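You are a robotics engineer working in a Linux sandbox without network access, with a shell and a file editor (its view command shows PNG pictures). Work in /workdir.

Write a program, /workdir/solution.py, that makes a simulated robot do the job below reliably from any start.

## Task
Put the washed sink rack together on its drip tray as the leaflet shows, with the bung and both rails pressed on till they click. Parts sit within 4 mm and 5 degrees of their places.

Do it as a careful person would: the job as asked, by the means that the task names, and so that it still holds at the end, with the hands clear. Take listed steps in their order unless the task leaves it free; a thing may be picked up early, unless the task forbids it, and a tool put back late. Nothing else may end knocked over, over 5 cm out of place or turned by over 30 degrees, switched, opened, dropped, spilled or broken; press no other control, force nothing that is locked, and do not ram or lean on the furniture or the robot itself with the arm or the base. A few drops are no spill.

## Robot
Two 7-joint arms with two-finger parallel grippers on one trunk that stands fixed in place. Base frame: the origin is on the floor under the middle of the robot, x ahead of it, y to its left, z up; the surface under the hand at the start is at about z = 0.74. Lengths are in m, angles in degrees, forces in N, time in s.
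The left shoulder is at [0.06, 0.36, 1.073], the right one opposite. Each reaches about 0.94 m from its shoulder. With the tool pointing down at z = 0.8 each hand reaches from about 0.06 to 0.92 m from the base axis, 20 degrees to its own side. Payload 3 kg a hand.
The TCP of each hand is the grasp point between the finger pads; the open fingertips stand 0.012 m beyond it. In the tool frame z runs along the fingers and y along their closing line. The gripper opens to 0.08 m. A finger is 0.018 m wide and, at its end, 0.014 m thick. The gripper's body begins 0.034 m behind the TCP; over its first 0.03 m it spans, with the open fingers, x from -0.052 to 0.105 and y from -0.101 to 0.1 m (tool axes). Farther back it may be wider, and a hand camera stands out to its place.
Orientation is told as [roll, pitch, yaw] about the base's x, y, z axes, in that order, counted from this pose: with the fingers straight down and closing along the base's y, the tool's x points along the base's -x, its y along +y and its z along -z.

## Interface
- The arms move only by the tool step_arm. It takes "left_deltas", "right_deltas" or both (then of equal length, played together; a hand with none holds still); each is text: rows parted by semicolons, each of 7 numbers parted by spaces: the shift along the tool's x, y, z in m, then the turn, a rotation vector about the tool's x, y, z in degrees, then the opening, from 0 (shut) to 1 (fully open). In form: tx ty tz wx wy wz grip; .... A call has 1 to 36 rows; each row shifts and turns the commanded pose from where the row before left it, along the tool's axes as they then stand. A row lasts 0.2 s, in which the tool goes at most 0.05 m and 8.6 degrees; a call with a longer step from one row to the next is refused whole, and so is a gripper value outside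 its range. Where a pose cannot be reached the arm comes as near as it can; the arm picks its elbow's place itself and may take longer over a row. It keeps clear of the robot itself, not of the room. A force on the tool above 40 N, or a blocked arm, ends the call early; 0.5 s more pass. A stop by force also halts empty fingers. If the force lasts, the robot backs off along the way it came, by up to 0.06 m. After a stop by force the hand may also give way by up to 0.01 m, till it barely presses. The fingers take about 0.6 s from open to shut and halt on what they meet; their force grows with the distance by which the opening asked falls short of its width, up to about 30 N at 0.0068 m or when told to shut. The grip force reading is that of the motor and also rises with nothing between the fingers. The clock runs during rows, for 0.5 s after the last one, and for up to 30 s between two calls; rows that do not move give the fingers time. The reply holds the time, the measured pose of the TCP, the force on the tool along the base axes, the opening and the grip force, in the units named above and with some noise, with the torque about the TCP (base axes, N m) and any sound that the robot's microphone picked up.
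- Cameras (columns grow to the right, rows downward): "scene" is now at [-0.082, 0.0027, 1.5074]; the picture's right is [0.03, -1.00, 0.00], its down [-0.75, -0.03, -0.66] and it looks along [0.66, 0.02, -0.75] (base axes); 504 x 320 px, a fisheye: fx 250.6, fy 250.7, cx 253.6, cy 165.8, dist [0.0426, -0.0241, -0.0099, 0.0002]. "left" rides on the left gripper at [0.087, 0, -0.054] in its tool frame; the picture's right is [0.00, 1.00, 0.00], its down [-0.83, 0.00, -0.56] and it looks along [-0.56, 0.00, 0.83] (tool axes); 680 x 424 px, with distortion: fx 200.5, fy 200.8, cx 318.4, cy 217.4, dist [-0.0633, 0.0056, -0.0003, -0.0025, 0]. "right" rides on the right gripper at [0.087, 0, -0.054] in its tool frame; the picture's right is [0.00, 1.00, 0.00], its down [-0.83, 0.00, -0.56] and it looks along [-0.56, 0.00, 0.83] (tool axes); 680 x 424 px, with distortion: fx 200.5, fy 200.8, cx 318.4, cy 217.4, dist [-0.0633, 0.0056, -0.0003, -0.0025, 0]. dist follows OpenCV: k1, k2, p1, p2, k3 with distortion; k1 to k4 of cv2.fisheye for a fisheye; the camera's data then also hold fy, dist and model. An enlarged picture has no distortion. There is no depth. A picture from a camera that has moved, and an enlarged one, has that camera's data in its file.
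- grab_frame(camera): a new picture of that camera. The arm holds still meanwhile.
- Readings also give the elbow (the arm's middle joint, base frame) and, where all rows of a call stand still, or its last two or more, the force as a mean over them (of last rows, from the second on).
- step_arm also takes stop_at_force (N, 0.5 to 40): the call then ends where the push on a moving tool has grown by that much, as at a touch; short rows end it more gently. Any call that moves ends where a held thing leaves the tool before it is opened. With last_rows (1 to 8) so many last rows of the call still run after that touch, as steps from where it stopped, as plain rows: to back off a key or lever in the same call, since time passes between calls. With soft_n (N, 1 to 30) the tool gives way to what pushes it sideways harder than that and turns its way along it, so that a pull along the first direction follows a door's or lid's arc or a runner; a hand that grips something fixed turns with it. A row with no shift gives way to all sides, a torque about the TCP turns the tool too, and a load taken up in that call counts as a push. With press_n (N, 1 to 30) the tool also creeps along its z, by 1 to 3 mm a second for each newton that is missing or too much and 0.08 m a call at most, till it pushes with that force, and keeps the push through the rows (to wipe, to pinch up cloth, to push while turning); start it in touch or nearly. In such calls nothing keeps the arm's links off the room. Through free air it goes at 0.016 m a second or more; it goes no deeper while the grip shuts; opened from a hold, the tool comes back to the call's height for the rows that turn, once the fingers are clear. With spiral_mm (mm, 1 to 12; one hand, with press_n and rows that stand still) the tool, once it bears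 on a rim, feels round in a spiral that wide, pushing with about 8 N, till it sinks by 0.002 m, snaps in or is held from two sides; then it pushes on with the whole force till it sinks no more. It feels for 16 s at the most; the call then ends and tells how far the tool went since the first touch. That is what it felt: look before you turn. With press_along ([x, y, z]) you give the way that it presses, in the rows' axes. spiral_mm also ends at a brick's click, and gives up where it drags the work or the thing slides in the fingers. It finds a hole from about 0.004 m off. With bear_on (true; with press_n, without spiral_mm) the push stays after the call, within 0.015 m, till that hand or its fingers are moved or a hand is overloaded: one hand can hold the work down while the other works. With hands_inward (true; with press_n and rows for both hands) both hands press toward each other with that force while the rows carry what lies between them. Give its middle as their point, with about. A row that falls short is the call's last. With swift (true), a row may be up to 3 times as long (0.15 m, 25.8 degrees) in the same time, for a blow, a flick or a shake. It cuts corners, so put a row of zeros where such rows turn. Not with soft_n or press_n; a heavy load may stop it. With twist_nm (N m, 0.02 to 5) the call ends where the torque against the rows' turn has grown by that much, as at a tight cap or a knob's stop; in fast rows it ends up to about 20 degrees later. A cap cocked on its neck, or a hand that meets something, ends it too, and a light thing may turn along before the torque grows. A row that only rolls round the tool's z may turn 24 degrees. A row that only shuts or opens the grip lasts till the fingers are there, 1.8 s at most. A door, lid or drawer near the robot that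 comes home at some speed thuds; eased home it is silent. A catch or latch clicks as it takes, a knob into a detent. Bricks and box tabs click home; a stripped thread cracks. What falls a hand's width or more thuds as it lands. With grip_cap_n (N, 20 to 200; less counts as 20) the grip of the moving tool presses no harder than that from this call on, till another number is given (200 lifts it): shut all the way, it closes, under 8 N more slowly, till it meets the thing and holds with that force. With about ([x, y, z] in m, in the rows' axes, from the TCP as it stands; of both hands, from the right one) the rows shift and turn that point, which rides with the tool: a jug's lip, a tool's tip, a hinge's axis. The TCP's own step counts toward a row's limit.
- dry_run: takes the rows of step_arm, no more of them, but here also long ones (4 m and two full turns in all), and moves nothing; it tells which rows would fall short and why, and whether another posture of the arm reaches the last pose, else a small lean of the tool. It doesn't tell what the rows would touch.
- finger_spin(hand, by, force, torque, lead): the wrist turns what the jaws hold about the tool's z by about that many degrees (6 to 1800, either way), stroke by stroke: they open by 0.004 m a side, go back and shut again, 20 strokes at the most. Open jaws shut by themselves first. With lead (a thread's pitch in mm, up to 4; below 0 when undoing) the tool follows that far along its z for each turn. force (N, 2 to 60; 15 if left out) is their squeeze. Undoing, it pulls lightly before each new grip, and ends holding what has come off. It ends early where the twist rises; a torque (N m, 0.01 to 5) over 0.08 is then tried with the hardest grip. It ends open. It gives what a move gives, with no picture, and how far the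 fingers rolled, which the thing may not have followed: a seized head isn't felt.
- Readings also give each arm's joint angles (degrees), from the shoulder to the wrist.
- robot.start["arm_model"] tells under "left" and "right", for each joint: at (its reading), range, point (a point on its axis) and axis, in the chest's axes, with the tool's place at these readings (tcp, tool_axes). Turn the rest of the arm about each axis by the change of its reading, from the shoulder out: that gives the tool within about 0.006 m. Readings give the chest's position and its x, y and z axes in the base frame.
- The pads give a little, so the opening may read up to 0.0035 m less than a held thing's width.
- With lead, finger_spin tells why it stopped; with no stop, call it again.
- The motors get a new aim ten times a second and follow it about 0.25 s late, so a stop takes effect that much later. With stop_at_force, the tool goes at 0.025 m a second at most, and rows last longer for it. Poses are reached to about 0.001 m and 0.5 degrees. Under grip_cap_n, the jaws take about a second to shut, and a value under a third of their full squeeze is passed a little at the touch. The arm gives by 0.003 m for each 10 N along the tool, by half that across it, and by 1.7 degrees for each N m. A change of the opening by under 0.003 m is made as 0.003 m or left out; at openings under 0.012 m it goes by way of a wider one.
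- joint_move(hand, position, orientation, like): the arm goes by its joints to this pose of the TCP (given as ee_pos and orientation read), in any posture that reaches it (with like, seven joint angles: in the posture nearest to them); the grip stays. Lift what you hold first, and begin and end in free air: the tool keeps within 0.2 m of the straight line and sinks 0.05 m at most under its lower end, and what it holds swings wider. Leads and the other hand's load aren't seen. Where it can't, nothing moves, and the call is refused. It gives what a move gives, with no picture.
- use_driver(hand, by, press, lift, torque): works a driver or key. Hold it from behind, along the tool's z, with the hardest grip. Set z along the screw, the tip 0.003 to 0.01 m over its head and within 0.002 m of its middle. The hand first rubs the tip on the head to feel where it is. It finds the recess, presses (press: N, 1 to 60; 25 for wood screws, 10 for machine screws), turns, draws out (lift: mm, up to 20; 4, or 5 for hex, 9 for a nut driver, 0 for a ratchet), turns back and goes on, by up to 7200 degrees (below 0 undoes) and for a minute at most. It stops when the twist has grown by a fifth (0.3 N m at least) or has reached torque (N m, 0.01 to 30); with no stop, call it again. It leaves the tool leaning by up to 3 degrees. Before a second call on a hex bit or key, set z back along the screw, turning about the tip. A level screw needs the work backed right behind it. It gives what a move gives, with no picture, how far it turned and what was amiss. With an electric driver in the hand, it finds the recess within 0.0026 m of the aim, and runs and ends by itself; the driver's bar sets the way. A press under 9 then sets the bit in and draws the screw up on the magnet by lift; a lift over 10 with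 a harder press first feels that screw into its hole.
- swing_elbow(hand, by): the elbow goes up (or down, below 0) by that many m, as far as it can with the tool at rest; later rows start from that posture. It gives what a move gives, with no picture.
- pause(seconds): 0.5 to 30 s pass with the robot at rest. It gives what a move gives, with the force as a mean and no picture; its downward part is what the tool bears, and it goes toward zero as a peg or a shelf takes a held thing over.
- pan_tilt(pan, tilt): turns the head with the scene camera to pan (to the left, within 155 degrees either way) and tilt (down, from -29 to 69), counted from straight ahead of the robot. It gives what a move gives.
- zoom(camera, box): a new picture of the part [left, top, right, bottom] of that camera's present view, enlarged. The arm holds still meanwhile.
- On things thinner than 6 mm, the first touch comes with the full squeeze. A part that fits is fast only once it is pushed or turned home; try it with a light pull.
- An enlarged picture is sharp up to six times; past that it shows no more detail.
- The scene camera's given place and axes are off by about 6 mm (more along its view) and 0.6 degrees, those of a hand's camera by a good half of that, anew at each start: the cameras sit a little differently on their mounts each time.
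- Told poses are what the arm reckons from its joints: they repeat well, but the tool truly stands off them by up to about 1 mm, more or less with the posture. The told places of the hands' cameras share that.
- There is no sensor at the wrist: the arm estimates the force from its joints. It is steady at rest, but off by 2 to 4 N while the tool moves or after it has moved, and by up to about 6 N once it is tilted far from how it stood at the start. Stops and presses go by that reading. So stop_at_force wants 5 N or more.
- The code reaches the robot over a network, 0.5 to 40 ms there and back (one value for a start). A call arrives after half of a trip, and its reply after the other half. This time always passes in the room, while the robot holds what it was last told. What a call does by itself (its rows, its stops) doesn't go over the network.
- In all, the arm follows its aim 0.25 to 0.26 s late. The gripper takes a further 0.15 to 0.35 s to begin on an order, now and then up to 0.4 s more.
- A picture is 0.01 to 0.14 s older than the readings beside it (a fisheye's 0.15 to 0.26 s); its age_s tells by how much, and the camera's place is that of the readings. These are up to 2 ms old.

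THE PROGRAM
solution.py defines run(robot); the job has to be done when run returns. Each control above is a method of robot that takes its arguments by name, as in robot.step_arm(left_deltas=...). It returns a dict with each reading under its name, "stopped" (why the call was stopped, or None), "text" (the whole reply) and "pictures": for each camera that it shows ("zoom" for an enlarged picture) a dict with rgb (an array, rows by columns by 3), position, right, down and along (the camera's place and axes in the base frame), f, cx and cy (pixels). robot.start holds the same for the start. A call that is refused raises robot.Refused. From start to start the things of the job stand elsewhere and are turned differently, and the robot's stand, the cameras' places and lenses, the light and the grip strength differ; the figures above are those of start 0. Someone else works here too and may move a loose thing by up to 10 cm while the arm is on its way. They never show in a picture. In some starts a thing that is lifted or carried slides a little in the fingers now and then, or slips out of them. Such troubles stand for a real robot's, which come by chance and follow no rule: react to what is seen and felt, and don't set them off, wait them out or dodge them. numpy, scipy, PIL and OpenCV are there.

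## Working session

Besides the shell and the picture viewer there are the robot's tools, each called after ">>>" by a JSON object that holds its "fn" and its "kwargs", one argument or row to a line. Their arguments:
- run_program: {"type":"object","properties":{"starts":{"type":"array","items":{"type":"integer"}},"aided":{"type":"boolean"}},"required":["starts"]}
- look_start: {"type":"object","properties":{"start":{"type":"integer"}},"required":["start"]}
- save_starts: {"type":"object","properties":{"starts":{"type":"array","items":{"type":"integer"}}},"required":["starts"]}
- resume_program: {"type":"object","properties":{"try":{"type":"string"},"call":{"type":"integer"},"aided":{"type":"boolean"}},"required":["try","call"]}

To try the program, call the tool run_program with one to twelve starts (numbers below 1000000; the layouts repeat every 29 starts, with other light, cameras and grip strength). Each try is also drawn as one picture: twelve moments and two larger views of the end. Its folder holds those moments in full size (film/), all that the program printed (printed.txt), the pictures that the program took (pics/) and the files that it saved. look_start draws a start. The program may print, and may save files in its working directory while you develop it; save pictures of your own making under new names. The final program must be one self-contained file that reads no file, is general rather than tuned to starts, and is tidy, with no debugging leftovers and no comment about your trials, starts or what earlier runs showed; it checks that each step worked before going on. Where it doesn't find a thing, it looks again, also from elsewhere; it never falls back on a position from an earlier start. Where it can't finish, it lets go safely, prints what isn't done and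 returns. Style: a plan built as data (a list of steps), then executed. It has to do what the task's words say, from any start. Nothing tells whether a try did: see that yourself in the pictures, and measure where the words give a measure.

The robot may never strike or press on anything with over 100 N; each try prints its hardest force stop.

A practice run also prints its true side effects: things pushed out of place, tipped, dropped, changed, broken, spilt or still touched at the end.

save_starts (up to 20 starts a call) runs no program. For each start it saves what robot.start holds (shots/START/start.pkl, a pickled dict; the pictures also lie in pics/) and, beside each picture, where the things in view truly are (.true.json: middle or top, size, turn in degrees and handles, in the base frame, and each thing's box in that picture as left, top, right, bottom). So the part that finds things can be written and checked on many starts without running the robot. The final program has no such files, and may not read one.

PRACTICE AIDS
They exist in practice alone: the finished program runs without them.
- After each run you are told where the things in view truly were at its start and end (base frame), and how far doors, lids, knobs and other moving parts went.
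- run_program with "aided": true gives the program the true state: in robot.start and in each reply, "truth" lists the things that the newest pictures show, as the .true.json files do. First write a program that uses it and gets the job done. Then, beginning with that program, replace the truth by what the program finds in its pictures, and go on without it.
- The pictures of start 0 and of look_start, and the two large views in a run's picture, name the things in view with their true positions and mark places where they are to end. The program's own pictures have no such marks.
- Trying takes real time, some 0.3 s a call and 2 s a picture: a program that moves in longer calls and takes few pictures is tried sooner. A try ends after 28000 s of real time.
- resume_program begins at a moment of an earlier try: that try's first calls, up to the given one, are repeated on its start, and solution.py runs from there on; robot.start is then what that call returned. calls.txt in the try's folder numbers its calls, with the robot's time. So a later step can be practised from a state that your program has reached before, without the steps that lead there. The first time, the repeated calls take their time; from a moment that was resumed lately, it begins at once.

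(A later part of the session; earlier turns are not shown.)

View /tmp/m.png

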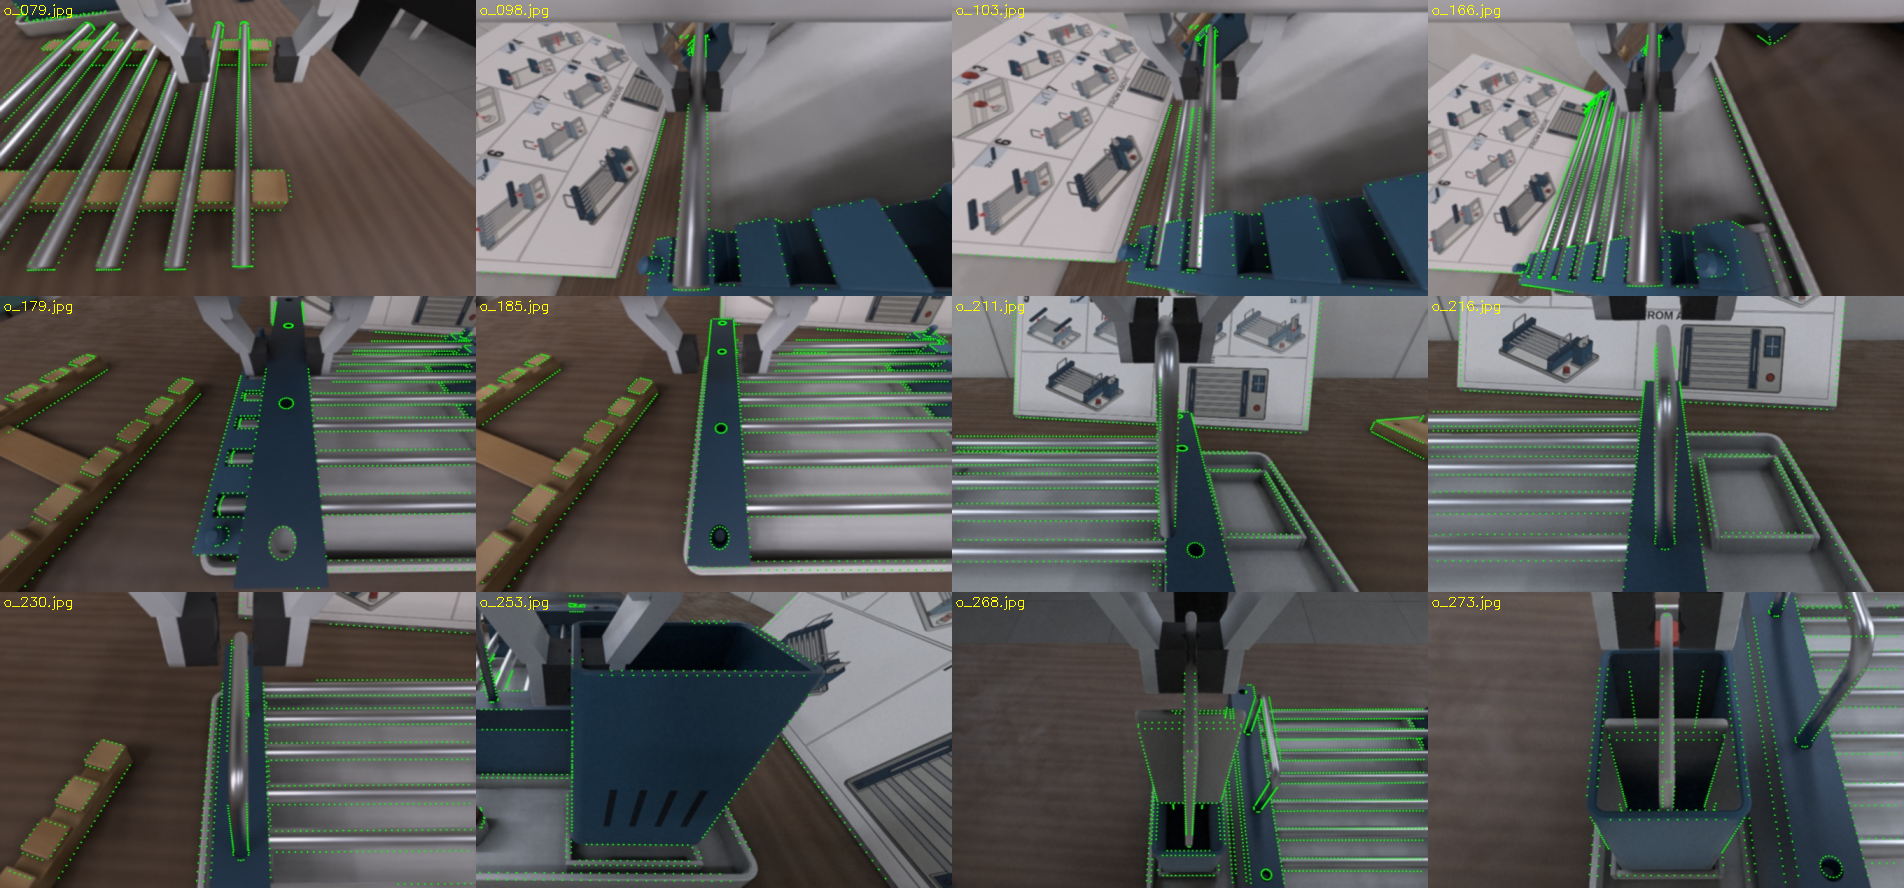

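```bash
cd /workdir; ls; ls src dev runs; wc -l src/*.py dev/*.py; cat src/a_poses.py src/b_shapes.py
```

```text
dev
pics
runs
shots
solution.py
src
start0
dev:
base.py
build.py
cam.py
fit0.pkl
fit0.py
fit1.pkl
fit1.py
geo.py
hooks.py
mont.py
off.py
ortho.py
raw.py
summ.py
t_cal.py
t_det.py
t_lines.py
t_plan.py
t_see.py
t_top.py
x_survey.py
xbase.py

runs:
002_start1
003_start0
004_start0
005_start0
006_start8
007_start8
008_start8
009_start8
010_start3
011_start3
012_start1
012_start10
012_start13
012_start2
012_start4
012_start8
013_start10
014_start10
015_start10
016_start10
017_start10

src:
a_poses.py
b_shapes.py
c_seeing.py
d_arms.py
e_planning.py
f_scene.py
g_job.py
   85 src/a_poses.py
  257 src/b_shapes.py
  303 src/c_seeing.py
  124 src/d_arms.py
   99 src/e_planning.py
   41 src/f_scene.py
  207 src/g_job.py
   48 dev/base.py
    9 dev/build.py
   12 dev/cam.py
   13 dev/fit0.py
   25 dev/fit1.py
  200 dev/geo.py
   53 dev/hooks.py
   19 dev/mont.py
   36 dev/off.py
   14 dev/ortho.py
    6 dev/raw.py
   15 dev/summ.py
   14 dev/t_cal.py
   15 dev/t_det.py
   32 dev/t_lines.py
   35 dev/t_plan.py
   28 dev/t_see.py
   11 dev/t_top.py
   17 dev/x_survey.py
    9 dev/xbase.py
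 1727 total
"""Puts the sink rack together on its drip tray, in the leaflet's order.

Every part has a small solid model. The hand cameras find the parts by colour and
locate them by fitting the models' edges; a part is located once more in the fingers,
together with its seat, just before it goes in. Lengths are in mm, angles in degrees,
and a pose is a 4x4 matrix in the robot's base frame.
"""
import itertools
import re
from dataclasses import dataclass, field

import cv2
import numpy as np
from scipy.optimize import least_squares
from scipy.spatial.transform import Rotation

# ---------------------------------------------------------------------------- poses

X, Y, Z = np.eye(3)
NONE = np.zeros(3)
inv = np.linalg.inv
norm = np.linalg.norm


def twist(six):
    """The pose with this shift and rotation vector."""
    pose = np.eye(4)
    pose[:3, :3] = cv2.Rodrigues(np.radians(np.asarray(six[3:], float)))[0]
    pose[:3, 3] = six[:3]
    return pose


def untwist(pose):
    return np.r_[pose[:3, 3], Rotation.from_matrix(pose[:3, :3]).as_rotvec(degrees=True)]


def shift(x=0.0, y=0.0, z=0.0):
    return twist([x, y, z, 0, 0, 0])


def spin(axis, degrees, about=NONE):
    return shift(*about) @ twist([0, 0, 0, *(axis * degrees)]) @ shift(*np.negative(about))


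def moved(pose, points):
    return np.asarray(points) @ pose[:3, :3].T + pose[:3, 3]


def unit(vectors):
    return vectors / np.maximum(norm(vectors, axis=-1, keepdims=True), 1e-9)


def heading(pose):
    return np.degrees(np.arctan2(pose[1, 0], pose[0, 0]))


def spread_out(points, count):
    """Indices of `count` points that lie far from each other."""
    chosen, gap = [], norm(points - points.mean(0), axis=1)
    for _ in range(min(count, len(points))):
        chosen.append(gap.argmax())
        to_new = norm(points - points[chosen[-1]], axis=1)
        gap = to_new if len(chosen) == 1 else np.minimum(gap, to_new)
    return np.array(chosen)


def box_gaps(points, boxes):
    """Signed distance from each point to each box (rows of low corner, high corner)."""
    over = np.maximum(boxes[:, :3] - points[:, None], points[:, None] - boxes[:, 3:])
    return norm(np.maximum(over, 0), axis=2) + np.minimum(over.max(2), 0)


def behind_boxes(points, eye, boxes, pose, grow):
    """Which points the boxes, grown a little and placed at `pose`, hide from `eye`."""
    local = moved(inv(pose), points)
    ray = moved(inv(pose), eye) - local
    ray[np.abs(ray) < 1e-6] = 1e-6
    low = (boxes[:, :3] - grow - local[:, None]) / ray[:, None]
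    high = (boxes[:, 3:] + grow - local[:, None]) / ray[:, None]
    enter, leave = np.minimum(low, high).max(2), np.maximum(low, high).min(2)
    return ((enter < leave) & (leave > 0) & (enter < 1)).any(1)


DOWN = spin(Y, 180)
HALF_TURN = spin(Z, 180)

# --------------------------------------------------------------------------- shapes
# A shape's origin is the middle of its foot (a rod's: of its axis), x runs along it.

TABLE = 740.0
TRAY_FLOOR, POCKET_TOP = 4.0, 15.6
LEFT_POCKET, RIGHT_POCKET = (0, 150), (0, -80)
HOLDER_POCKET, DRAIN = (45, -137), (-60, -137)
END_HEIGHT, NOTCH_PITCH, NOTCH_DEPTH, NOTCH_BACK = 50.0, 26.0, 11.0, 6.5
RAIL_HEIGHT, ROD_HALF, ROD_RADIUS = 14.0, 121.0, 5.0
REST_PITCH, BLOCK_PITCH = 32.0, 40.0


class Shape:
    """Edges that a camera can see, probes that show its colour, and boxes that take up room."""

    def __init__(self, colour, spacing=3.0):
        self.colour, self.spacing = colour, spacing
        self.rows, self.boxes, self.probes = [], [], []

    def line(self, start, end, face, other_face, radius=0.0):
        """An edge between two faces, given by their normals."""
        start, way = np.array(start, float), np.subtract(end, start)
        count = max(2, int(norm(way) / self.spacing))
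        for share in (np.arange(count) + 1) / (count + 1):
            self.rows.append(np.r_[start + share * way, unit(way), face, other_face, radius])

    def tube(self, start, end, radius):
        """The two outlines of a cylinder."""
        for side in (1, -1):
            self.line(start, end, NONE, NONE, side * radius)

    def ring(self, centre, radius, cap, outward, axis=Z, count=24):
        """A round edge; `cap` and `outward` give the signs of its two faces' normals."""
        for angle in np.arange(count) * 2 * np.pi / count:
            spoke = np.cos(angle) * Y + np.sin(angle) * np.cross(axis, Y)
            self.rows.append(np.r_[centre + radius * spoke, np.cross(axis, spoke),
                                   cap * axis, outward * spoke, 0])

    def frame(self, centre, half_x, half_y, cap, outward, corner=0.0):
        """A level rectangle of edges."""
        for side in (1, -1):
            for along, across, length, width in ((X, Y, half_x, half_y), (Y, X, half_y, half_x)):
                middle, arm = centre + side * width * across, (length - corner) * along
                self.line(middle - arm, middle + arm, cap * Z, outward * side * across)

    def posts(self, half_x, half_y, top):
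        for i, j in itertools.product((1, -1), repeat=2):
            self.line((i * half_x, j * half_y, 0), (i * half_x, j * half_y, top), i * X, j * Y)

    def box(self, xs, ys, zs):
        self.boxes.append([min(xs), min(ys), min(zs), max(xs), max(ys), max(zs)])

    def block(self, half_x, half_y, top):
        self.frame(top * Z, half_x, half_y, 1, 1)
        self.frame(NONE, half_x, half_y, -1, 1)
        self.posts(half_x, half_y, top)
        self.box((-half_x, half_x), (-half_y, half_y), (0, top))

    def pocket(self, centre, half_x, half_y, wall, top, corner=1.0):
        """Four walls round an opening."""
        x, y = centre
        self.frame(np.r_[x, y, top], half_x, half_y, 1, -1, corner)
        self.frame(np.r_[x, y, top], half_x + wall, half_y + wall, 1, 1, corner)
        for side in (1, -1):
            self.box((x + side * half_x, x + side * (half_x + wall)), (y - half_y, y + half_y), (0, top))
            self.box((x - half_x, x + half_x), (y + side * half_y, y + side * (half_y + wall)), (0, top))

    def finish(self):
        rows, self.boxes = np.array(self.rows), np.array(self.boxes, float)
        self.points, self.tangents, self.radii = rows[:, :3], rows[:, 3:6], rows[:, 12]
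        self.faces = rows[:, 6:12].reshape(-1, 2, 3)
        clouds = []
        for box in self.boxes:
            axes = [np.linspace(a, b, 2 + int((b - a) / (5 if b - a < 260 else 10)))
                    for a, b in zip(box[:3], box[3:])]
            clouds.append(np.stack(np.meshgrid(*axes), -1).reshape(-1, 3))
        cloud = np.concatenate(clouds)
        self.cloud = cloud[box_gaps(cloud, self.boxes).min(1) > -0.01]
        self.low, self.high = self.cloud.min(0), self.cloud.max(0)
        self.middle = (self.low + self.high) / 2
        self.corners = np.array(list(itertools.product(*zip(self.low, self.high))))
        inner = self.cloud - np.clip((self.cloud - self.middle) * 0.3, -3, 3)
        self.probes = np.array(self.probes) if self.probes else inner[spread_out(inner, 28)]
        return self


def tray_shape():
    shape = Shape("white", 5)
    shape.pocket((0, 0), 108, 171, 4, 17.7, corner=14)
    shape.box((-108, 108), (-171, 171), (0, TRAY_FLOOR))
    shape.spacing = 4
    shape.pocket(LEFT_POCKET, 98.65, 12.6, 3.8, POCKET_TOP)
    shape.pocket(RIGHT_POCKET, 98.65, 12.6, 3.8, POCKET_TOP)
    shape.pocket(HOLDER_POCKET, 35.6, 25.6, 2.85, POCKET_TOP)
    shape.ring(np.r_[DRAIN, POCKET_TOP], 14, 1, 1)
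    shape.ring(np.r_[DRAIN, POCKET_TOP], 9.4, 1, -1)
    shape.box(np.add(DRAIN[0], (-10, 10)), np.add(DRAIN[1], (-10, 10)), (0, POCKET_TOP))
    return shape


def end_shape():
    """Its notches are open toward +y."""
    shape, top, floor = Shape("blue"), END_HEIGHT - 0.3, END_HEIGHT - NOTCH_DEPTH
    length, side, back = 97.9, 11.9, -NOTCH_BACK
    shape.frame(NONE, length, side, -1, 1)
    shape.posts(length, side, top)
    shape.line((-length, -side, top), (length, -side, top), Z, -Y)
    shape.box((-length, length), (-side, side), (0, floor))
    shape.box((-length, length), (-side, back), (floor, top))
    cuts = [-length, *(i * NOTCH_PITCH + half for i in range(-3, 4) for half in (-5.5, 5.5)), length]
    for a, b in zip(cuts[::2], cuts[1::2]):
        shape.line((a, side, top), (b, side, top), Z, Y)
        shape.box((a, b), (-side, side), (floor, top))
    for a, b in zip(cuts[1::2], cuts[2::2]):
        shape.line((a, back, top), (b, back, top), Z, Y)
        shape.line((a, side, floor), (b, side, floor), Z, Y)
        for x, face in ((a, X), (b, -X)):
            shape.line((x, back, top), (x, side, top), Z, face)
            shape.line((x, side, floor), (x, side, top), Y, face)
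    for way in (1, -1):
        shape.line((way * length, -side, top), (way * length, side, top), Z, way * X)
        shape.tube((way * 91, 0, top), (way * 91, 0, top + 8), 3.35)
        shape.ring(np.r_[way * 91, 0, top], 3.35, 0, 1, count=12)
        shape.box((way * 88.6, way * 93.4), (-2.4, 2.4), (top, top + 10))
    return shape


def rail_shape():
    shape = Shape("blue")
    shape.block(100, 12.03, RAIL_HEIGHT)
    for x, radius in ((91, 3.7), (-91, 3.7), (39, 3.33), (-39, 3.33)):
        shape.ring(np.r_[x, 0, RAIL_HEIGHT], radius, 1, 0, count=20)
    return shape


def holder_shape():
    shape = Shape("blue")
    shape.pocket((0, 0), 32, 22, 3, 89.2, corner=5)
    shape.frame(NONE, 35, 25, -1, 1, corner=5)
    shape.box((-32, 32), (-22, 22), (0, 3))
    for i, j in itertools.product((1, -1), repeat=2):
        shape.tube((i * 30, j * 20, 2), (i * 30, j * 20, 86), 5)
    return shape


def divider_shape():
    shape = Shape("white")
    shape.block(31, 1.6, 104.2)
    shape.block(1.6, 21.1, 77.3)
    return shape


def bung_shape():
    shape = Shape("red", 1.5)
    shape.ring(25 * Z, 11, 1, 0, count=32)
    shape.ring(22.8 * Z, 13, 1, 1, count=32)
    shape.ring(8.7 * Z, 13, -1, 1, count=32)
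    shape.ring(0.5 * Z, 8.7, -1, 1)
    shape.tube(8.7 * Z, 22.8 * Z, 13)
    shape.tube(1 * Z, 8 * Z, 8.85)
    for half_x, half_y in ((12, 5), (9.2, 9.2), (5, 12)):
        shape.box((-half_x, half_x), (-half_y, half_y), (8.7, 24.5))
    shape.box((-6, 6), (-6, 6), (0, 8.7))
    return shape


def hoop_shape():
    shape = Shape("steel", 2)
    shape.tube((-29, 0, 65), (29, 0, 65), 2.97)
    shape.box((-35, 35), (-2.1, 2.1), (62.9, 67.1))
    for way in (1, -1):
        shape.tube((way * 39, 0, 1), (way * 39, 0, 55), 2.97)
        shape.box((way * 36.9, way * 41.1), (-2.1, 2.1), (0, 61))
    return shape


def rod_shape():
    shape = Shape("steel")
    shape.tube(-ROD_HALF * X, ROD_HALF * X, ROD_RADIUS)
    for way in (1, -1):
        shape.ring(way * (ROD_HALF - 0.2) * X, ROD_RADIUS, way, 1, axis=X, count=32)
    for half_y, half_z in ((4.6, 1.9), (1.9, 4.6)):
        shape.box((-ROD_HALF, ROD_HALF), (-half_y, half_y), (-half_z, half_z))
    return shape


def block_shape():
    """The wooden block that the hoops stand in."""
    shape = Shape("wood")
    shape.block(55, 35, 15.5)
    return shape


def rest_shape():
    """The notched wooden rest that the rods lie on."""
    shape = Shape("wood", 4)
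    cuts = [-124, *(i * REST_PITCH + half for i in range(-3, 4) for half in (-5.4, 5.4)), 124]
    for y in (80, -80):
        shape.frame(y * Y, 124, 10, 0, 1)
        shape.box((-124, 124), (y - 10, y + 10), (0, 14))
        for a, b in zip(cuts[::2], cuts[1::2]):
            shape.frame(np.r_[(a + b) / 2, y, 18.7], (b - a) / 2, 10, 1, 1)
            shape.box((a, b), (y - 10, y + 10), (14, 18.7))
            shape.probes += [((a + b) / 2, y + aside, 18.7) for aside in (-5, 5)]
    shape.box((-10, 10), (-70, 70), (0, 5.5))
    return shape


def leaflet_shape():
    shape = Shape("white", 6)
    shape.line((0, -210, 0), (0, 210, 0), -X, NONE)
    for y in (210, -210):
        shape.line((0, y, 0), (0, y, 200), -X, NONE)
    shape.box((0, 2), (-210, 210), (0, 290))
    shape.probes = [(0, y, z) for y in range(-200, 201, 25) for z in (5, 30)]
    return shape


SHAPES = {make.__name__.removesuffix("_shape"): make().finish() for make in (
    tray_shape, end_shape, rail_shape, holder_shape, divider_shape, bung_shape,
    hoop_shape, rod_shape, block_shape, rest_shape, leaflet_shape)}

HAND_BODY = np.array([
    [-20, -100, -48, 20, 100, -35], [-30, -102, -112, 30, 102, -48], [-62, -62, -280, 62, 62, -112],
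    [-55, -18, -88, -28, 18, -46], [72, -14, -88, 110, 14, -50], [25, -6, -105, 75, 6, -66]], float)


def finger_boxes(opening):
    """The room that the fingers take up, in the tool's frame."""
    boxes = []
    for half_x, inner, outer, low, high in ((9, 0, 14.3, -9, 11), (11, 4, 20, -17, -9), (12.5, 8, 25.5, -35, -17)):
        boxes.append([-half_x, opening / 2 + inner, low, half_x, opening / 2 + outer, high])
        boxes.append([-half_x, -opening / 2 - outer, low, half_x, -opening / 2 - inner, high])
    return np.array(boxes)


@dataclass(eq=False)
class Thing:
    kind: str
    pose: np.ndarray

    @property
    def shape(self):
        return SHAPES[self.kind]

    @property
    def middle(self):
        return moved(self.pose, self.shape.middle)

    @property
    def corners(self):
        return moved(self.pose, self.shape.corners)

    @property
    def cloud(self):
        return moved(self.pose, self.shape.cloud)
```

```bash
cd /workdir; cat src/c_seeing.py src/d_arms.py
```

```text
# --------------------------------------------------------------------------- seeing

class Picture:
    """An undistorted picture of a hand's camera."""

    def __init__(self, shot, arm):
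        self.rgb = cv2.GaussianBlur(shot["rgb"].astype(np.float32), (0, 0), 0.9)
        self.told_focus, self.centre = shot["f"], np.array([shot["cx"], shot["cy"]])
        self.size = np.array(self.rgb.shape[1::-1])
        self.arm, self.hand = arm, np.r_[HAND_BODY[:1], finger_boxes(arm.opening)]
        self.tool = camera_pose(shot) @ inv(arm.told_mount)
        self.tool[:3, 3] = arm.pose[:3, 3]
        self.maps = {}

    @property
    def camera(self):
        return self.tool @ self.arm.mount

    @property
    def focus(self):
        return self.told_focus * self.arm.zoom

    def pixels(self, points):
        local = moved(inv(self.camera), points)
        return self.centre + self.focus * local[..., :2] / np.maximum(local[..., 2:], 1.0)

    def inside(self, pixels, margin=0):
        return ((pixels >= margin) & (pixels <= self.size - 1 - margin)).all(-1)

    def lookup(self, image, points, outside, *channel):
        pixels = self.pixels(points)
        column, row = np.moveaxis(np.clip(pixels + 0.5, 0, self.size - 1).astype(int), -1, 0)
        return np.where(self.inside(pixels), image[(row, column, *channel)], outside)

    def behind_hand(self, points):
        return behind_boxes(points, self.camera[:3, 3], self.hand, self.tool, 2.5)

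    def mask(self, boxes, pose):
        """The pixels that these boxes cover."""
        mask = np.zeros(self.rgb.shape[:2], np.uint8)
        for box in boxes:
            corners = moved(pose, list(itertools.product(*zip(box[:3] - 2, box[3:] + 2))))
            outline = np.clip(self.pixels(corners), -3e4, 3e4).astype(np.int32)
            cv2.fillConvexPoly(mask, cv2.convexHull(outline), 1)
        return mask > 0

    def tint(self, colour):
        """How well each pixel fits a colour, judged against the table's; undecided on the hand."""
        if colour not in self.maps:
            logs = np.log((self.rgb + 6) / (self.arm.table_colour + 6))
            red, blue, light = logs[..., 0] - logs[..., 1], logs[..., 2] - logs[..., 1], logs[..., 1]
            cold = blue - red
            margins = {"blue": [(cold - 0.5) / 0.06],
                       "red": [(red - 0.35) / 0.06],
                       "wood": [(-cold - 0.1) / 0.04, (0.3 - red) / 0.05, (light + 0.1) / 0.1],
                       "white": [(cold - 0.15) / 0.04, (0.55 - cold) / 0.05, (light - 0.15) / 0.1],
                       "steel": [(cold - 0.15) / 0.05, (0.55 - cold) / 0.05]}[colour]
            fits = 0.5 + 0.5 * np.tanh(np.min(margins, axis=0))
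            self.maps[colour] = np.where(self.mask(self.hand, self.tool), 0.45, fits).astype(np.float32)
        return self.maps[colour]

    def unexplained(self, colour, known):
        """The tint, undecided where a known thing accounts for it or may hide it."""
        tint = self.tint(colour).copy()
        for thing in known:
            covered = self.mask(thing.shape.boxes, thing.pose)
            tint[covered] = 0.45 if thing.shape.colour == colour else np.maximum(tint[covered], 0.45)
        return tint

    def edge_map(self, blur):
        """Nearness to an edge, for eight directions of it."""
        if blur not in self.maps:
            slope_x, slope_y = (cv2.Sobel(self.rgb, -1, *order) / 8 for order in ((1, 0), (0, 1)))
            whole, layers = np.sqrt((slope_x ** 2 + slope_y ** 2).sum(2)), []
            disc = cv2.getStructuringElement(cv2.MORPH_ELLIPSE, (2 * blur - 1,) * 2)
            for angle in np.arange(8) * np.pi / 8:
                slope = norm(slope_y * np.cos(angle) - slope_x * np.sin(angle), axis=2)
                strength = (slope / (whole + 1e-3)) ** 6 * slope ** 2 / (slope ** 2 + (4 * np.median(whole)) ** 2)
                layers.append(cv2.GaussianBlur(cv2.dilate(strength, disc), (0, 0), blur / 2))
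            self.maps[blur] = np.dstack(layers)
        return self.maps[blur]


def model_edges(thing, picture, others):
    """The thing's edge points that the picture should show, and the way across each."""
    shape, eye, turn = thing.shape, picture.camera[:3, 3], thing.pose[:3, :3]
    points, along = moved(thing.pose, shape.points), shape.tangents @ turn.T
    across = np.cross(along, points - eye)
    apart = np.maximum(norm(across, axis=1), 2 * np.abs(shape.radii) + 1e-6)
    across = unit(across)
    points = points + across * (shape.radii / np.sqrt(1 - (shape.radii / apart) ** 2))[:, None]
    sight = unit(eye - points)
    facing = ((shape.faces @ turn.T) * sight[:, None]).sum(2).max(1) > 0.1
    seen = (facing | (shape.radii != 0)) & picture.inside(picture.pixels(points), 5)
    seen &= np.abs((along * sight).sum(1)) < 0.96
    seen[seen] = ~picture.behind_hand(points[seen])
    for other in [thing] + [other for other in others if other is not thing]:
        if seen.any():
            grow = -0.3 if other is thing else 0.7
            bounds = np.r_[other.shape.low, other.shape.high][None]
            near = seen.copy()
            near[seen] = behind_boxes(points[seen], eye, bounds, other.pose, 1)
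            seen[near] = ~behind_boxes(points[near], eye, other.shape.boxes, other.pose, grow)
    return points[seen], along[seen], across[seen]


def edge_offers(picture, points, along, across, reach):
    """For each point the strongest edges within `reach` across it: offsets, weights, mm per pixel."""
    pixels = picture.pixels(points)
    tangent = unit(picture.pixels(points + 0.1 * along) - pixels)
    normal = tangent[:, ::-1] * (1, -1)
    scale = ((picture.pixels(points + 0.1 * across) - pixels) * normal).sum(1) / 0.1
    normal, scale = normal * np.sign(scale)[:, None], np.abs(scale)
    span = np.minimum(reach * scale + 2, 90)
    steps = int(np.clip(2 * span.max(), 8, 70))
    ticks = np.arange(-steps, steps + 1) * (span / steps)[:, None]
    profile = 0
    for aside in (-2, -1, 0, 1, 2):
        at = pixels[:, None] + ticks[..., None] * normal[:, None] + aside * tangent[:, None]
        profile = profile + cv2.remap(picture.rgb, at.astype(np.float32), None, cv2.INTER_CUBIC,
                                      borderMode=cv2.BORDER_REPLICATE) / 5
    tick = (span / steps)[:, None]
    slope = norm(profile[:, 2:] - profile[:, :-2], axis=2) / (2 * tick)
    before, peak, after = slope[:, :-2], slope[:, 1:-1], slope[:, 2:]
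    where = ticks[:, 2:-2] + tick * (before - after) / (2 * np.minimum(before - 2 * peak + after, -1e-6))
    floor = np.clip(3 * np.quantile(slope, 0.25), 1.2, 3.0)
    weight = np.where((peak > before) & (peak >= after), peak ** 2 / (peak ** 2 + (1.3 * floor) ** 2), 0)
    weight *= (peak > floor) * (0.7 + 0.3 * peak / peak.max(1, keepdims=True).clip(1e-6))
    best = np.argsort(-weight, axis=1)[:, :8]
    return np.take_along_axis(where, best, 1) / scale[:, None], np.take_along_axis(weight, best, 1), 1 / scale


@dataclass
class Fit:
    """A pose, the share of the model's edges that the pictures bear out, and how firmly."""
    pose: np.ndarray
    support: float = 0.0
    count: int = 0
    firmness: np.ndarray = field(default_factory=lambda: np.zeros((6, 6)))


def best_shift(slopes, offsets, weights, spread, reach):
    """Searches all over `spread` for the move that puts the most points on edges."""
    random = np.random.default_rng(0)
    some = random.permutation(len(slopes))[:400]
    slopes, offsets, weights = slopes[some], offsets[some], weights[some]
    grid, rows = np.linspace(-reach, reach, 121), np.arange(len(some))
    travel = np.sqrt((slopes ** 2).mean(0)) + 1e-9
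    moves = random.uniform(-2.2, 2.2, (4000, 6)) * spread
    moves[0] = 0
    for blur in np.geomspace(max(reach / 7, 0.5), 0.3, 5):
        table = (weights[..., None] * np.exp(-0.5 * ((grid - offsets[..., None]) / blur) ** 2)).max(1)
        table[:, [0, -1]] = 0
        cells = np.clip((moves @ slopes.T + reach) * 60 / reach + 0.5, 0, 120).astype(int)
        scores = table[rows, cells].mean(1) - 0.004 * ((moves / spread) ** 2).sum(1)
        best = moves[np.argsort(-scores)[:60]]
        noise = random.normal(size=(1440, 6)) * np.minimum(0.5 * blur / travel, 0.5 * spread)
        moves = np.r_[best, np.repeat(best, 24, axis=0) + noise]
    return best[0]


def fit(thing, pictures, spread, others=(), about=None):
    """Fits the thing's edges to the pictures, from a pose that is off by about `spread`.

    `spread` holds three shifts and three turns in the frame `about` (the thing's own if not given).
    """
    about = thing.pose if about is None else about
    spread = np.maximum(spread, 1e-3)
    swing = np.radians(spread[3:].max()) * norm(thing.corners - about[:3, 3], axis=1).max()
    move, result = np.zeros(6), Fit(thing.pose)
    rest = [other for other in others if other is not thing]
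    wide = np.clip(2.5 * np.hypot(spread[:3].max(), swing), 2, 16)
    for stage, reach in enumerate((wide, 2.0, 1.2)):
        trial, parts = Thing(thing.kind, about @ twist(move) @ inv(about) @ thing.pose), []
        for picture in pictures:
            points, along, across = model_edges(trial, picture, rest)
            if len(points):
                way = across @ about[:3, :3]
                slopes = np.c_[way, np.radians(np.cross(moved(inv(about), points) - move[:3], way))]
                parts.append((slopes, *edge_offers(picture, points, along, across, reach)))
        if sum(len(part[0]) for part in parts) < 12:
            return Fit(thing.pose)
        slopes, offsets, weights, pixel = map(np.concatenate, zip(*parts))
        if stage == 0:
            move = best_shift(slopes, offsets, weights, spread, reach)
            continue
        step = np.zeros(6)
        for blur in (0.6, 0.5, 0.4, 0.3) if stage == 1 else (0.35, 0.3, 0.25, 0.25):
            blur = np.hypot(blur, 0.45 * pixel)
            near = weights * np.exp(-0.5 * ((offsets - (slopes @ step)[:, None]) / blur[:, None]) ** 2)
            total = near.sum(1) + 1e-9
            trust = total / (total + 0.25) / (1.0 + (2 * pixel) ** 2)
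            firmness = (slopes.T * trust) @ slopes
            pull = (slopes.T * trust) @ ((near * offsets).sum(1) / total)
            step = np.linalg.solve(firmness + np.diag(spread ** -2.0), pull - move / spread ** 2)
        move = move + step
        result = Fit(about @ twist(move) @ inv(about) @ thing.pose, np.minimum(total, 1).mean(), len(total), firmness)
    return result


def colour_share(thing, pictures, others=()):
    """How much of the thing's place shows its colour, where nothing else is in the way."""
    shares = []
    for picture in pictures:
        points = moved(thing.pose, thing.shape.probes)
        seen = picture.inside(picture.pixels(points)) & ~picture.behind_hand(points)
        for other in others:
            if other is not thing:
                seen &= ~behind_boxes(points, picture.camera[:3, 3], other.shape.boxes, other.pose, 0)
        shares.extend(picture.lookup(picture.tint(thing.shape.colour), points[seen], 0))
    return np.mean(shares) if len(shares) else 0.0


def likely_poses(kind, pictures, area, stance, turns, count, known=()):
    """The poses in `area` (x range, y range) that fit the kind's colour and edges best."""
    shape = SHAPES[kind]
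    axes = [np.arange(low, high, 4.0) for low, high in area]
    places = np.stack(np.meshgrid(*axes, [0.0]), -1).reshape(-1, 3)
    core = moved(stance, shape.probes[norm(shape.probes - shape.middle, axis=1).argmin()])
    stance = shift(-core[0], -core[1]) @ stance
    views = [(picture, picture.unexplained(shape.colour, known)) for picture in pictures]
    hits = np.array([picture.lookup(cv2.dilate(tint, np.ones((5, 5))), places + core[2] * Z, 0.45)
                     for picture, tint in views])
    places, hits = places[hits.max(0) > 0.6], hits.mean(0)[hits.max(0) > 0.6]
    circle = [spin(Z, turn)[:3, 0] * 0.7 * norm(shape.high - shape.low) + TABLE * Z for turn in range(0, 360, 45)]
    around = np.mean([picture.lookup(tint, places[:, None] + circle, 0.45).mean(1) for picture, tint in views], axis=0)
    order = np.argsort(around / 2 - hits)[:2000]
    places, around = places[order], around[order]
    if not len(places):
        return []
    poses = np.array([spin(Z, turn) @ stance for turn in turns])
    spots = np.array([moved(pose, shape.probes) for pose in poses])
    colour = np.mean([[picture.lookup(tint, places[:, None] + probes, 0.45).mean(1) for probes in spots]
                      for picture, tint in views], axis=0) - around / 2
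    order = np.argsort(-colour.ravel())[:2000]
    turn_of, place_of = np.unravel_index(order, colour.shape)
    poses, colour = poses[turn_of], colour.ravel()[order]
    poses[:, :3, 3] += places[place_of]
    some = spread_out(shape.points, 90)
    rotate = poses[:, :3, :3].transpose(0, 2, 1)
    points, along = shape.points[some] @ rotate + poses[:, None, :3, 3], shape.tangents[some] @ rotate
    total, seen = 0, 1e-6
    for picture in pictures:
        sight = picture.camera[:3, 3] - points
        facing = np.max([((shape.faces[some, i] @ rotate) * sight).sum(2) for i in (0, 1)], axis=0) >= 0
        outline = points - unit(np.cross(along, sight)) * shape.radii[some, None]
        way = picture.pixels(outline + along) - picture.pixels(outline)
        direction = np.round(np.arctan2(way[..., 1], way[..., 0]) * 8 / np.pi).astype(int) % 8
        blur = int(np.clip(2.2 * picture.focus / np.median(norm(sight, axis=2)), 2, 8))
        total = total + (facing * picture.lookup(picture.edge_map(blur), outline, 0.3, direction)).sum(1)
        seen = seen + facing.sum(1)
    chosen, marks = [], shape.probes[:4]
    for index in np.argsort(-(colour + total / seen)):
        if all(norm(moved(poses[index], marks) - moved(pose, marks), axis=1).max() > 12 for pose in chosen):
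            chosen.append(poses[index])
            if len(chosen) == count:
                break
    return chosen


def table_colour(pictures):
    grid = np.stack(np.meshgrid(np.arange(520, 900, 6), np.arange(-550, 700, 6), [TABLE]), -1).reshape(-1, 3)
    samples = []
    for picture in pictures:
        pixels = picture.pixels(grid)
        column, row = pixels[picture.inside(pixels)].astype(int).T
        samples.extend(picture.rgb[row, column])
    samples = np.array(samples)
    warmth = np.log((samples[:, 0] + 6) / (samples[:, 2] + 6))
    return np.median(samples[warmth > np.quantile(warmth, 0.6)], axis=0)


def calibrate(arm, tray, pictures):
    """Corrects the camera's mount and focus from several views of the tray; gives the tray's pose."""
    sightings = []
    for picture in pictures:
        own = fit(tray, [picture], np.array([3, 3, 3, 0.5, 0.5, 0.7]))
        if own.count > 150 and own.support > 0.35:
            points, along, across = model_edges(Thing("tray", own.pose), picture, ())
            offsets, weights, pixel = edge_offers(picture, points, along, across, 1.2)
            weights *= np.exp(-0.5 * (offsets / 0.5) ** 2)
            offset = offsets[np.arange(len(points)), weights.argmax(1)]
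            sightings.append((picture.tool, moved(inv(own.pose), points), across @ own.pose[:3, :3],
                              moved(inv(picture.camera), points + offset[:, None] * across),
                              weights.max(1) / np.hypot(0.5, pixel)))
    if len(sightings) < 2:
        raise Trouble("the tray is not seen well enough")

    def tray_pose(values):
        return tray.pose @ twist([*values[7:9], 0, 0, 0, values[9]])

    def misses(values):
        result = [values[:7] / (3, 3, 3, 0.5, 0.5, 0.5, 0.005)]
        for tool, points, across, seen, weight in sightings:
            camera = inv(tray_pose(values)) @ tool @ arm.mount @ twist(values[:6])
            rays = moved(camera, seen * (1, 1, 1 + values[6]))
            result.append(((rays - points) * across).sum(1) * weight)
        return np.concatenate(result)

    values = least_squares(misses, np.zeros(10), loss="soft_l1", x_scale="jac").x
    arm.mount, arm.zoom = arm.mount @ twist(values[:6]), arm.zoom * (1 + values[6])
    return tray_pose(values)

# ----------------------------------------------------------------------------- arms

class Trouble(Exception):
    """Something went wrong that another try may mend."""


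def tool_pose(place, yaw, lean=NONE):
    """Fingers down and turned by `yaw`, then leant by a rotation vector."""
    return twist([*place, *lean]) @ spin(Z, yaw) @ DOWN


def camera_pose(shot):
    pose = np.eye(4)
    pose[:3] = np.array([shot["right"], shot["down"], shot["along"], np.multiply(shot["position"], 1000)]).T
    return twist(untwist(pose))


class Arm:
    """One arm, with its gripper and camera."""

    def __init__(self, robot, side):
        self.robot, self.side, self.sign = robot, side, 1 if side == "left" else -1
        self.shoulder = np.array([60, 360 * self.sign, 1073])
        self.read(robot.start)
        self.aim, self.grip = self.pose, 80.0
        self.lens = robot.start["pictures"][side]
        self.mount = self.told_mount = inv(self.pose) @ camera_pose(self.lens)
        self.zoom, self.table_colour = 1.0, None

    def read(self, reply):
        reading = {key.partition("_")[2]: value for key, value in reply.items() if key.startswith(self.side)}
        self.pose = shift(*np.multiply(reading["ee_pos"], 1000))
        self.pose[:3, :3] = Rotation.from_euler("xyz", reading["orientation"], degrees=True).as_matrix()
        self.pose = self.pose @ DOWN
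        self.opening = reading["opening"] * 1000
        self.force = np.array(reading.get("mean force", reading["force"]))

    def posture(self, pose):
        """The pose's place, yaw and lean; the yaw is counted as the wrist can reach it."""
        lean = unit(np.cross(-Z, pose[:3, 2])) * np.degrees(np.arccos(np.clip(-pose[2, 2], -1, 1)))
        yaw = heading(twist([0, 0, 0, *-lean]) @ pose @ DOWN)
        middle = self.easy_yaw(pose)
        return np.r_[pose[:3, 3], middle + (yaw - middle + 180) % 360 - 180, lean]

    def easy_yaw(self, pose):
        way = pose[:3, 3] - self.shoulder
        return np.degrees(np.arctan2(way[1], way[0])) - 45 * self.sign

    def reach_to_spare(self, pose):
        """How much farther the arm could stretch, or the wrist turn."""
        way = pose[:3, 3] - 207 * pose[:3, 2] - self.shoulder
        along = way @ pose[:3, 2]
        stretch = np.hypot(along, norm(way - along * pose[:3, 2]) - 88)
        return min(717 - stretch, 150 - abs(self.posture(pose)[3] - self.easy_yaw(pose)))

    def line(self, start, end, pace=30.0):
        """Poses from `start` to `end`, at most `pace` apart, that begin and end gently."""
        a, b = self.posture(start), self.posture(end)
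        count = max(norm((b - a)[:3]) / pace, norm((b - a)[3:]) / min(7.0, pace / 2), 1e-3)
        steps = np.ones(int(np.ceil(count)))
        if len(steps) > 1:
            steps = np.r_[0.3, steps, 0.3]
        postures = a + np.outer(np.cumsum(steps) / steps.sum(), b - a)
        return [tool_pose(row[:3], row[3], row[4:]) for row in postures]

    def follow(self, poses, **options):
        """Steps through the poses; gives the last reply."""
        for first in range(0, len(poses), 36):
            chain = [self.aim, *poses[first:first + 36]]
            steps = [untwist(inv(a) @ b) for a, b in zip(chain, chain[1:])]
            rows = [" ".join(f"{value:.6f}" for value in (*step[:3] / 1000, *step[3:], self.grip / 80)) for step in steps]
            reply = self.robot.step_arm(**{self.side + "_deltas": ";".join(rows)}, **options)
            self.read(reply)
            self.aim = chain[-1]
            if reply["stopped"]:
                self.aim = self.pose
                row = re.search(r"stopped in row (\d+).*on the row's line", reply["text"])
                if row:
                    start, step = chain[int(row[1]) - 1], steps[int(row[1]) - 1]
                    share = untwist(inv(start) @ self.pose)[:3] @ step[:3] / max(step[:3] @ step[:3], 1e-6)
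                    self.aim = start @ twist(step * min(share, 1))
                break
        return reply

    def go(self, *targets, pace=30.0):
        """Moves through free air, by way of all the targets."""
        for _ in range(3):
            poses = [self.aim]
            for target in targets:
                poses += self.line(poses[-1], target, pace)
            reply = self.follow(poses[1:] + poses[-1:] * 2)
            if reply["stopped"]:
                raise Trouble(f"the {self.side} arm was stopped: {reply['stopped']}")
            miss = untwist(inv(self.pose) @ self.aim)
            if norm(miss[:3]) < 2.0 and norm(miss[3:]) < 1.2:
                return
            self.aim, targets = self.pose, targets[-1:]
        raise Trouble(f"the {self.side} arm does not get where it should")

        self.grip = float(np.clip(opening, 0, 80))
        self.follow([self.aim] * 3)

    def look(self, points=None):
        """An enlarged picture that shows these points, or else a wide one."""
        box = [95, 20, 545, 300]
        if points is not None:
            local = moved(inv(self.pose @ self.mount), points)
            flat = np.clip(local[:, :2] / np.maximum(local[:, 2:], 5), -1.3, 1.3)
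            square = (flat ** 2).sum(1, keepdims=True)
            flat *= 1 + self.lens["dist"][0] * square + self.lens["dist"][1] * square ** 2
            pixels = np.clip(flat * self.lens["f"] + (self.lens["cx"], self.lens["cy"]), 0, (680, 424))
            half = np.clip(((np.ptp(pixels, axis=0) + 20) / (680, 424)).max(), 1 / 6, 0.75) * np.array([340, 212])
            middle = np.clip((pixels.min(0) + pixels.max(0)) / 2, half, (680, 424) - half)
            box = [int(value) for value in (*middle - half, *middle + half)]
        shot = self.robot.zoom(camera=self.side, box=box)["pictures"]["zoom"]
        return Picture(shot, self)

    def view(self, target, distance, yaw, lean=0.0):
        """The tool's pose, leaning forward by `lean`, that has `target` amid a wide picture."""
        pose = spin(Z, yaw) @ spin(Y, -lean) @ DOWN
        middle = self.mount[:3, 3] + distance * unit(Z - 0.33 * X)
        return shift(*np.subtract(target, moved(pose, middle))) @ pose
```

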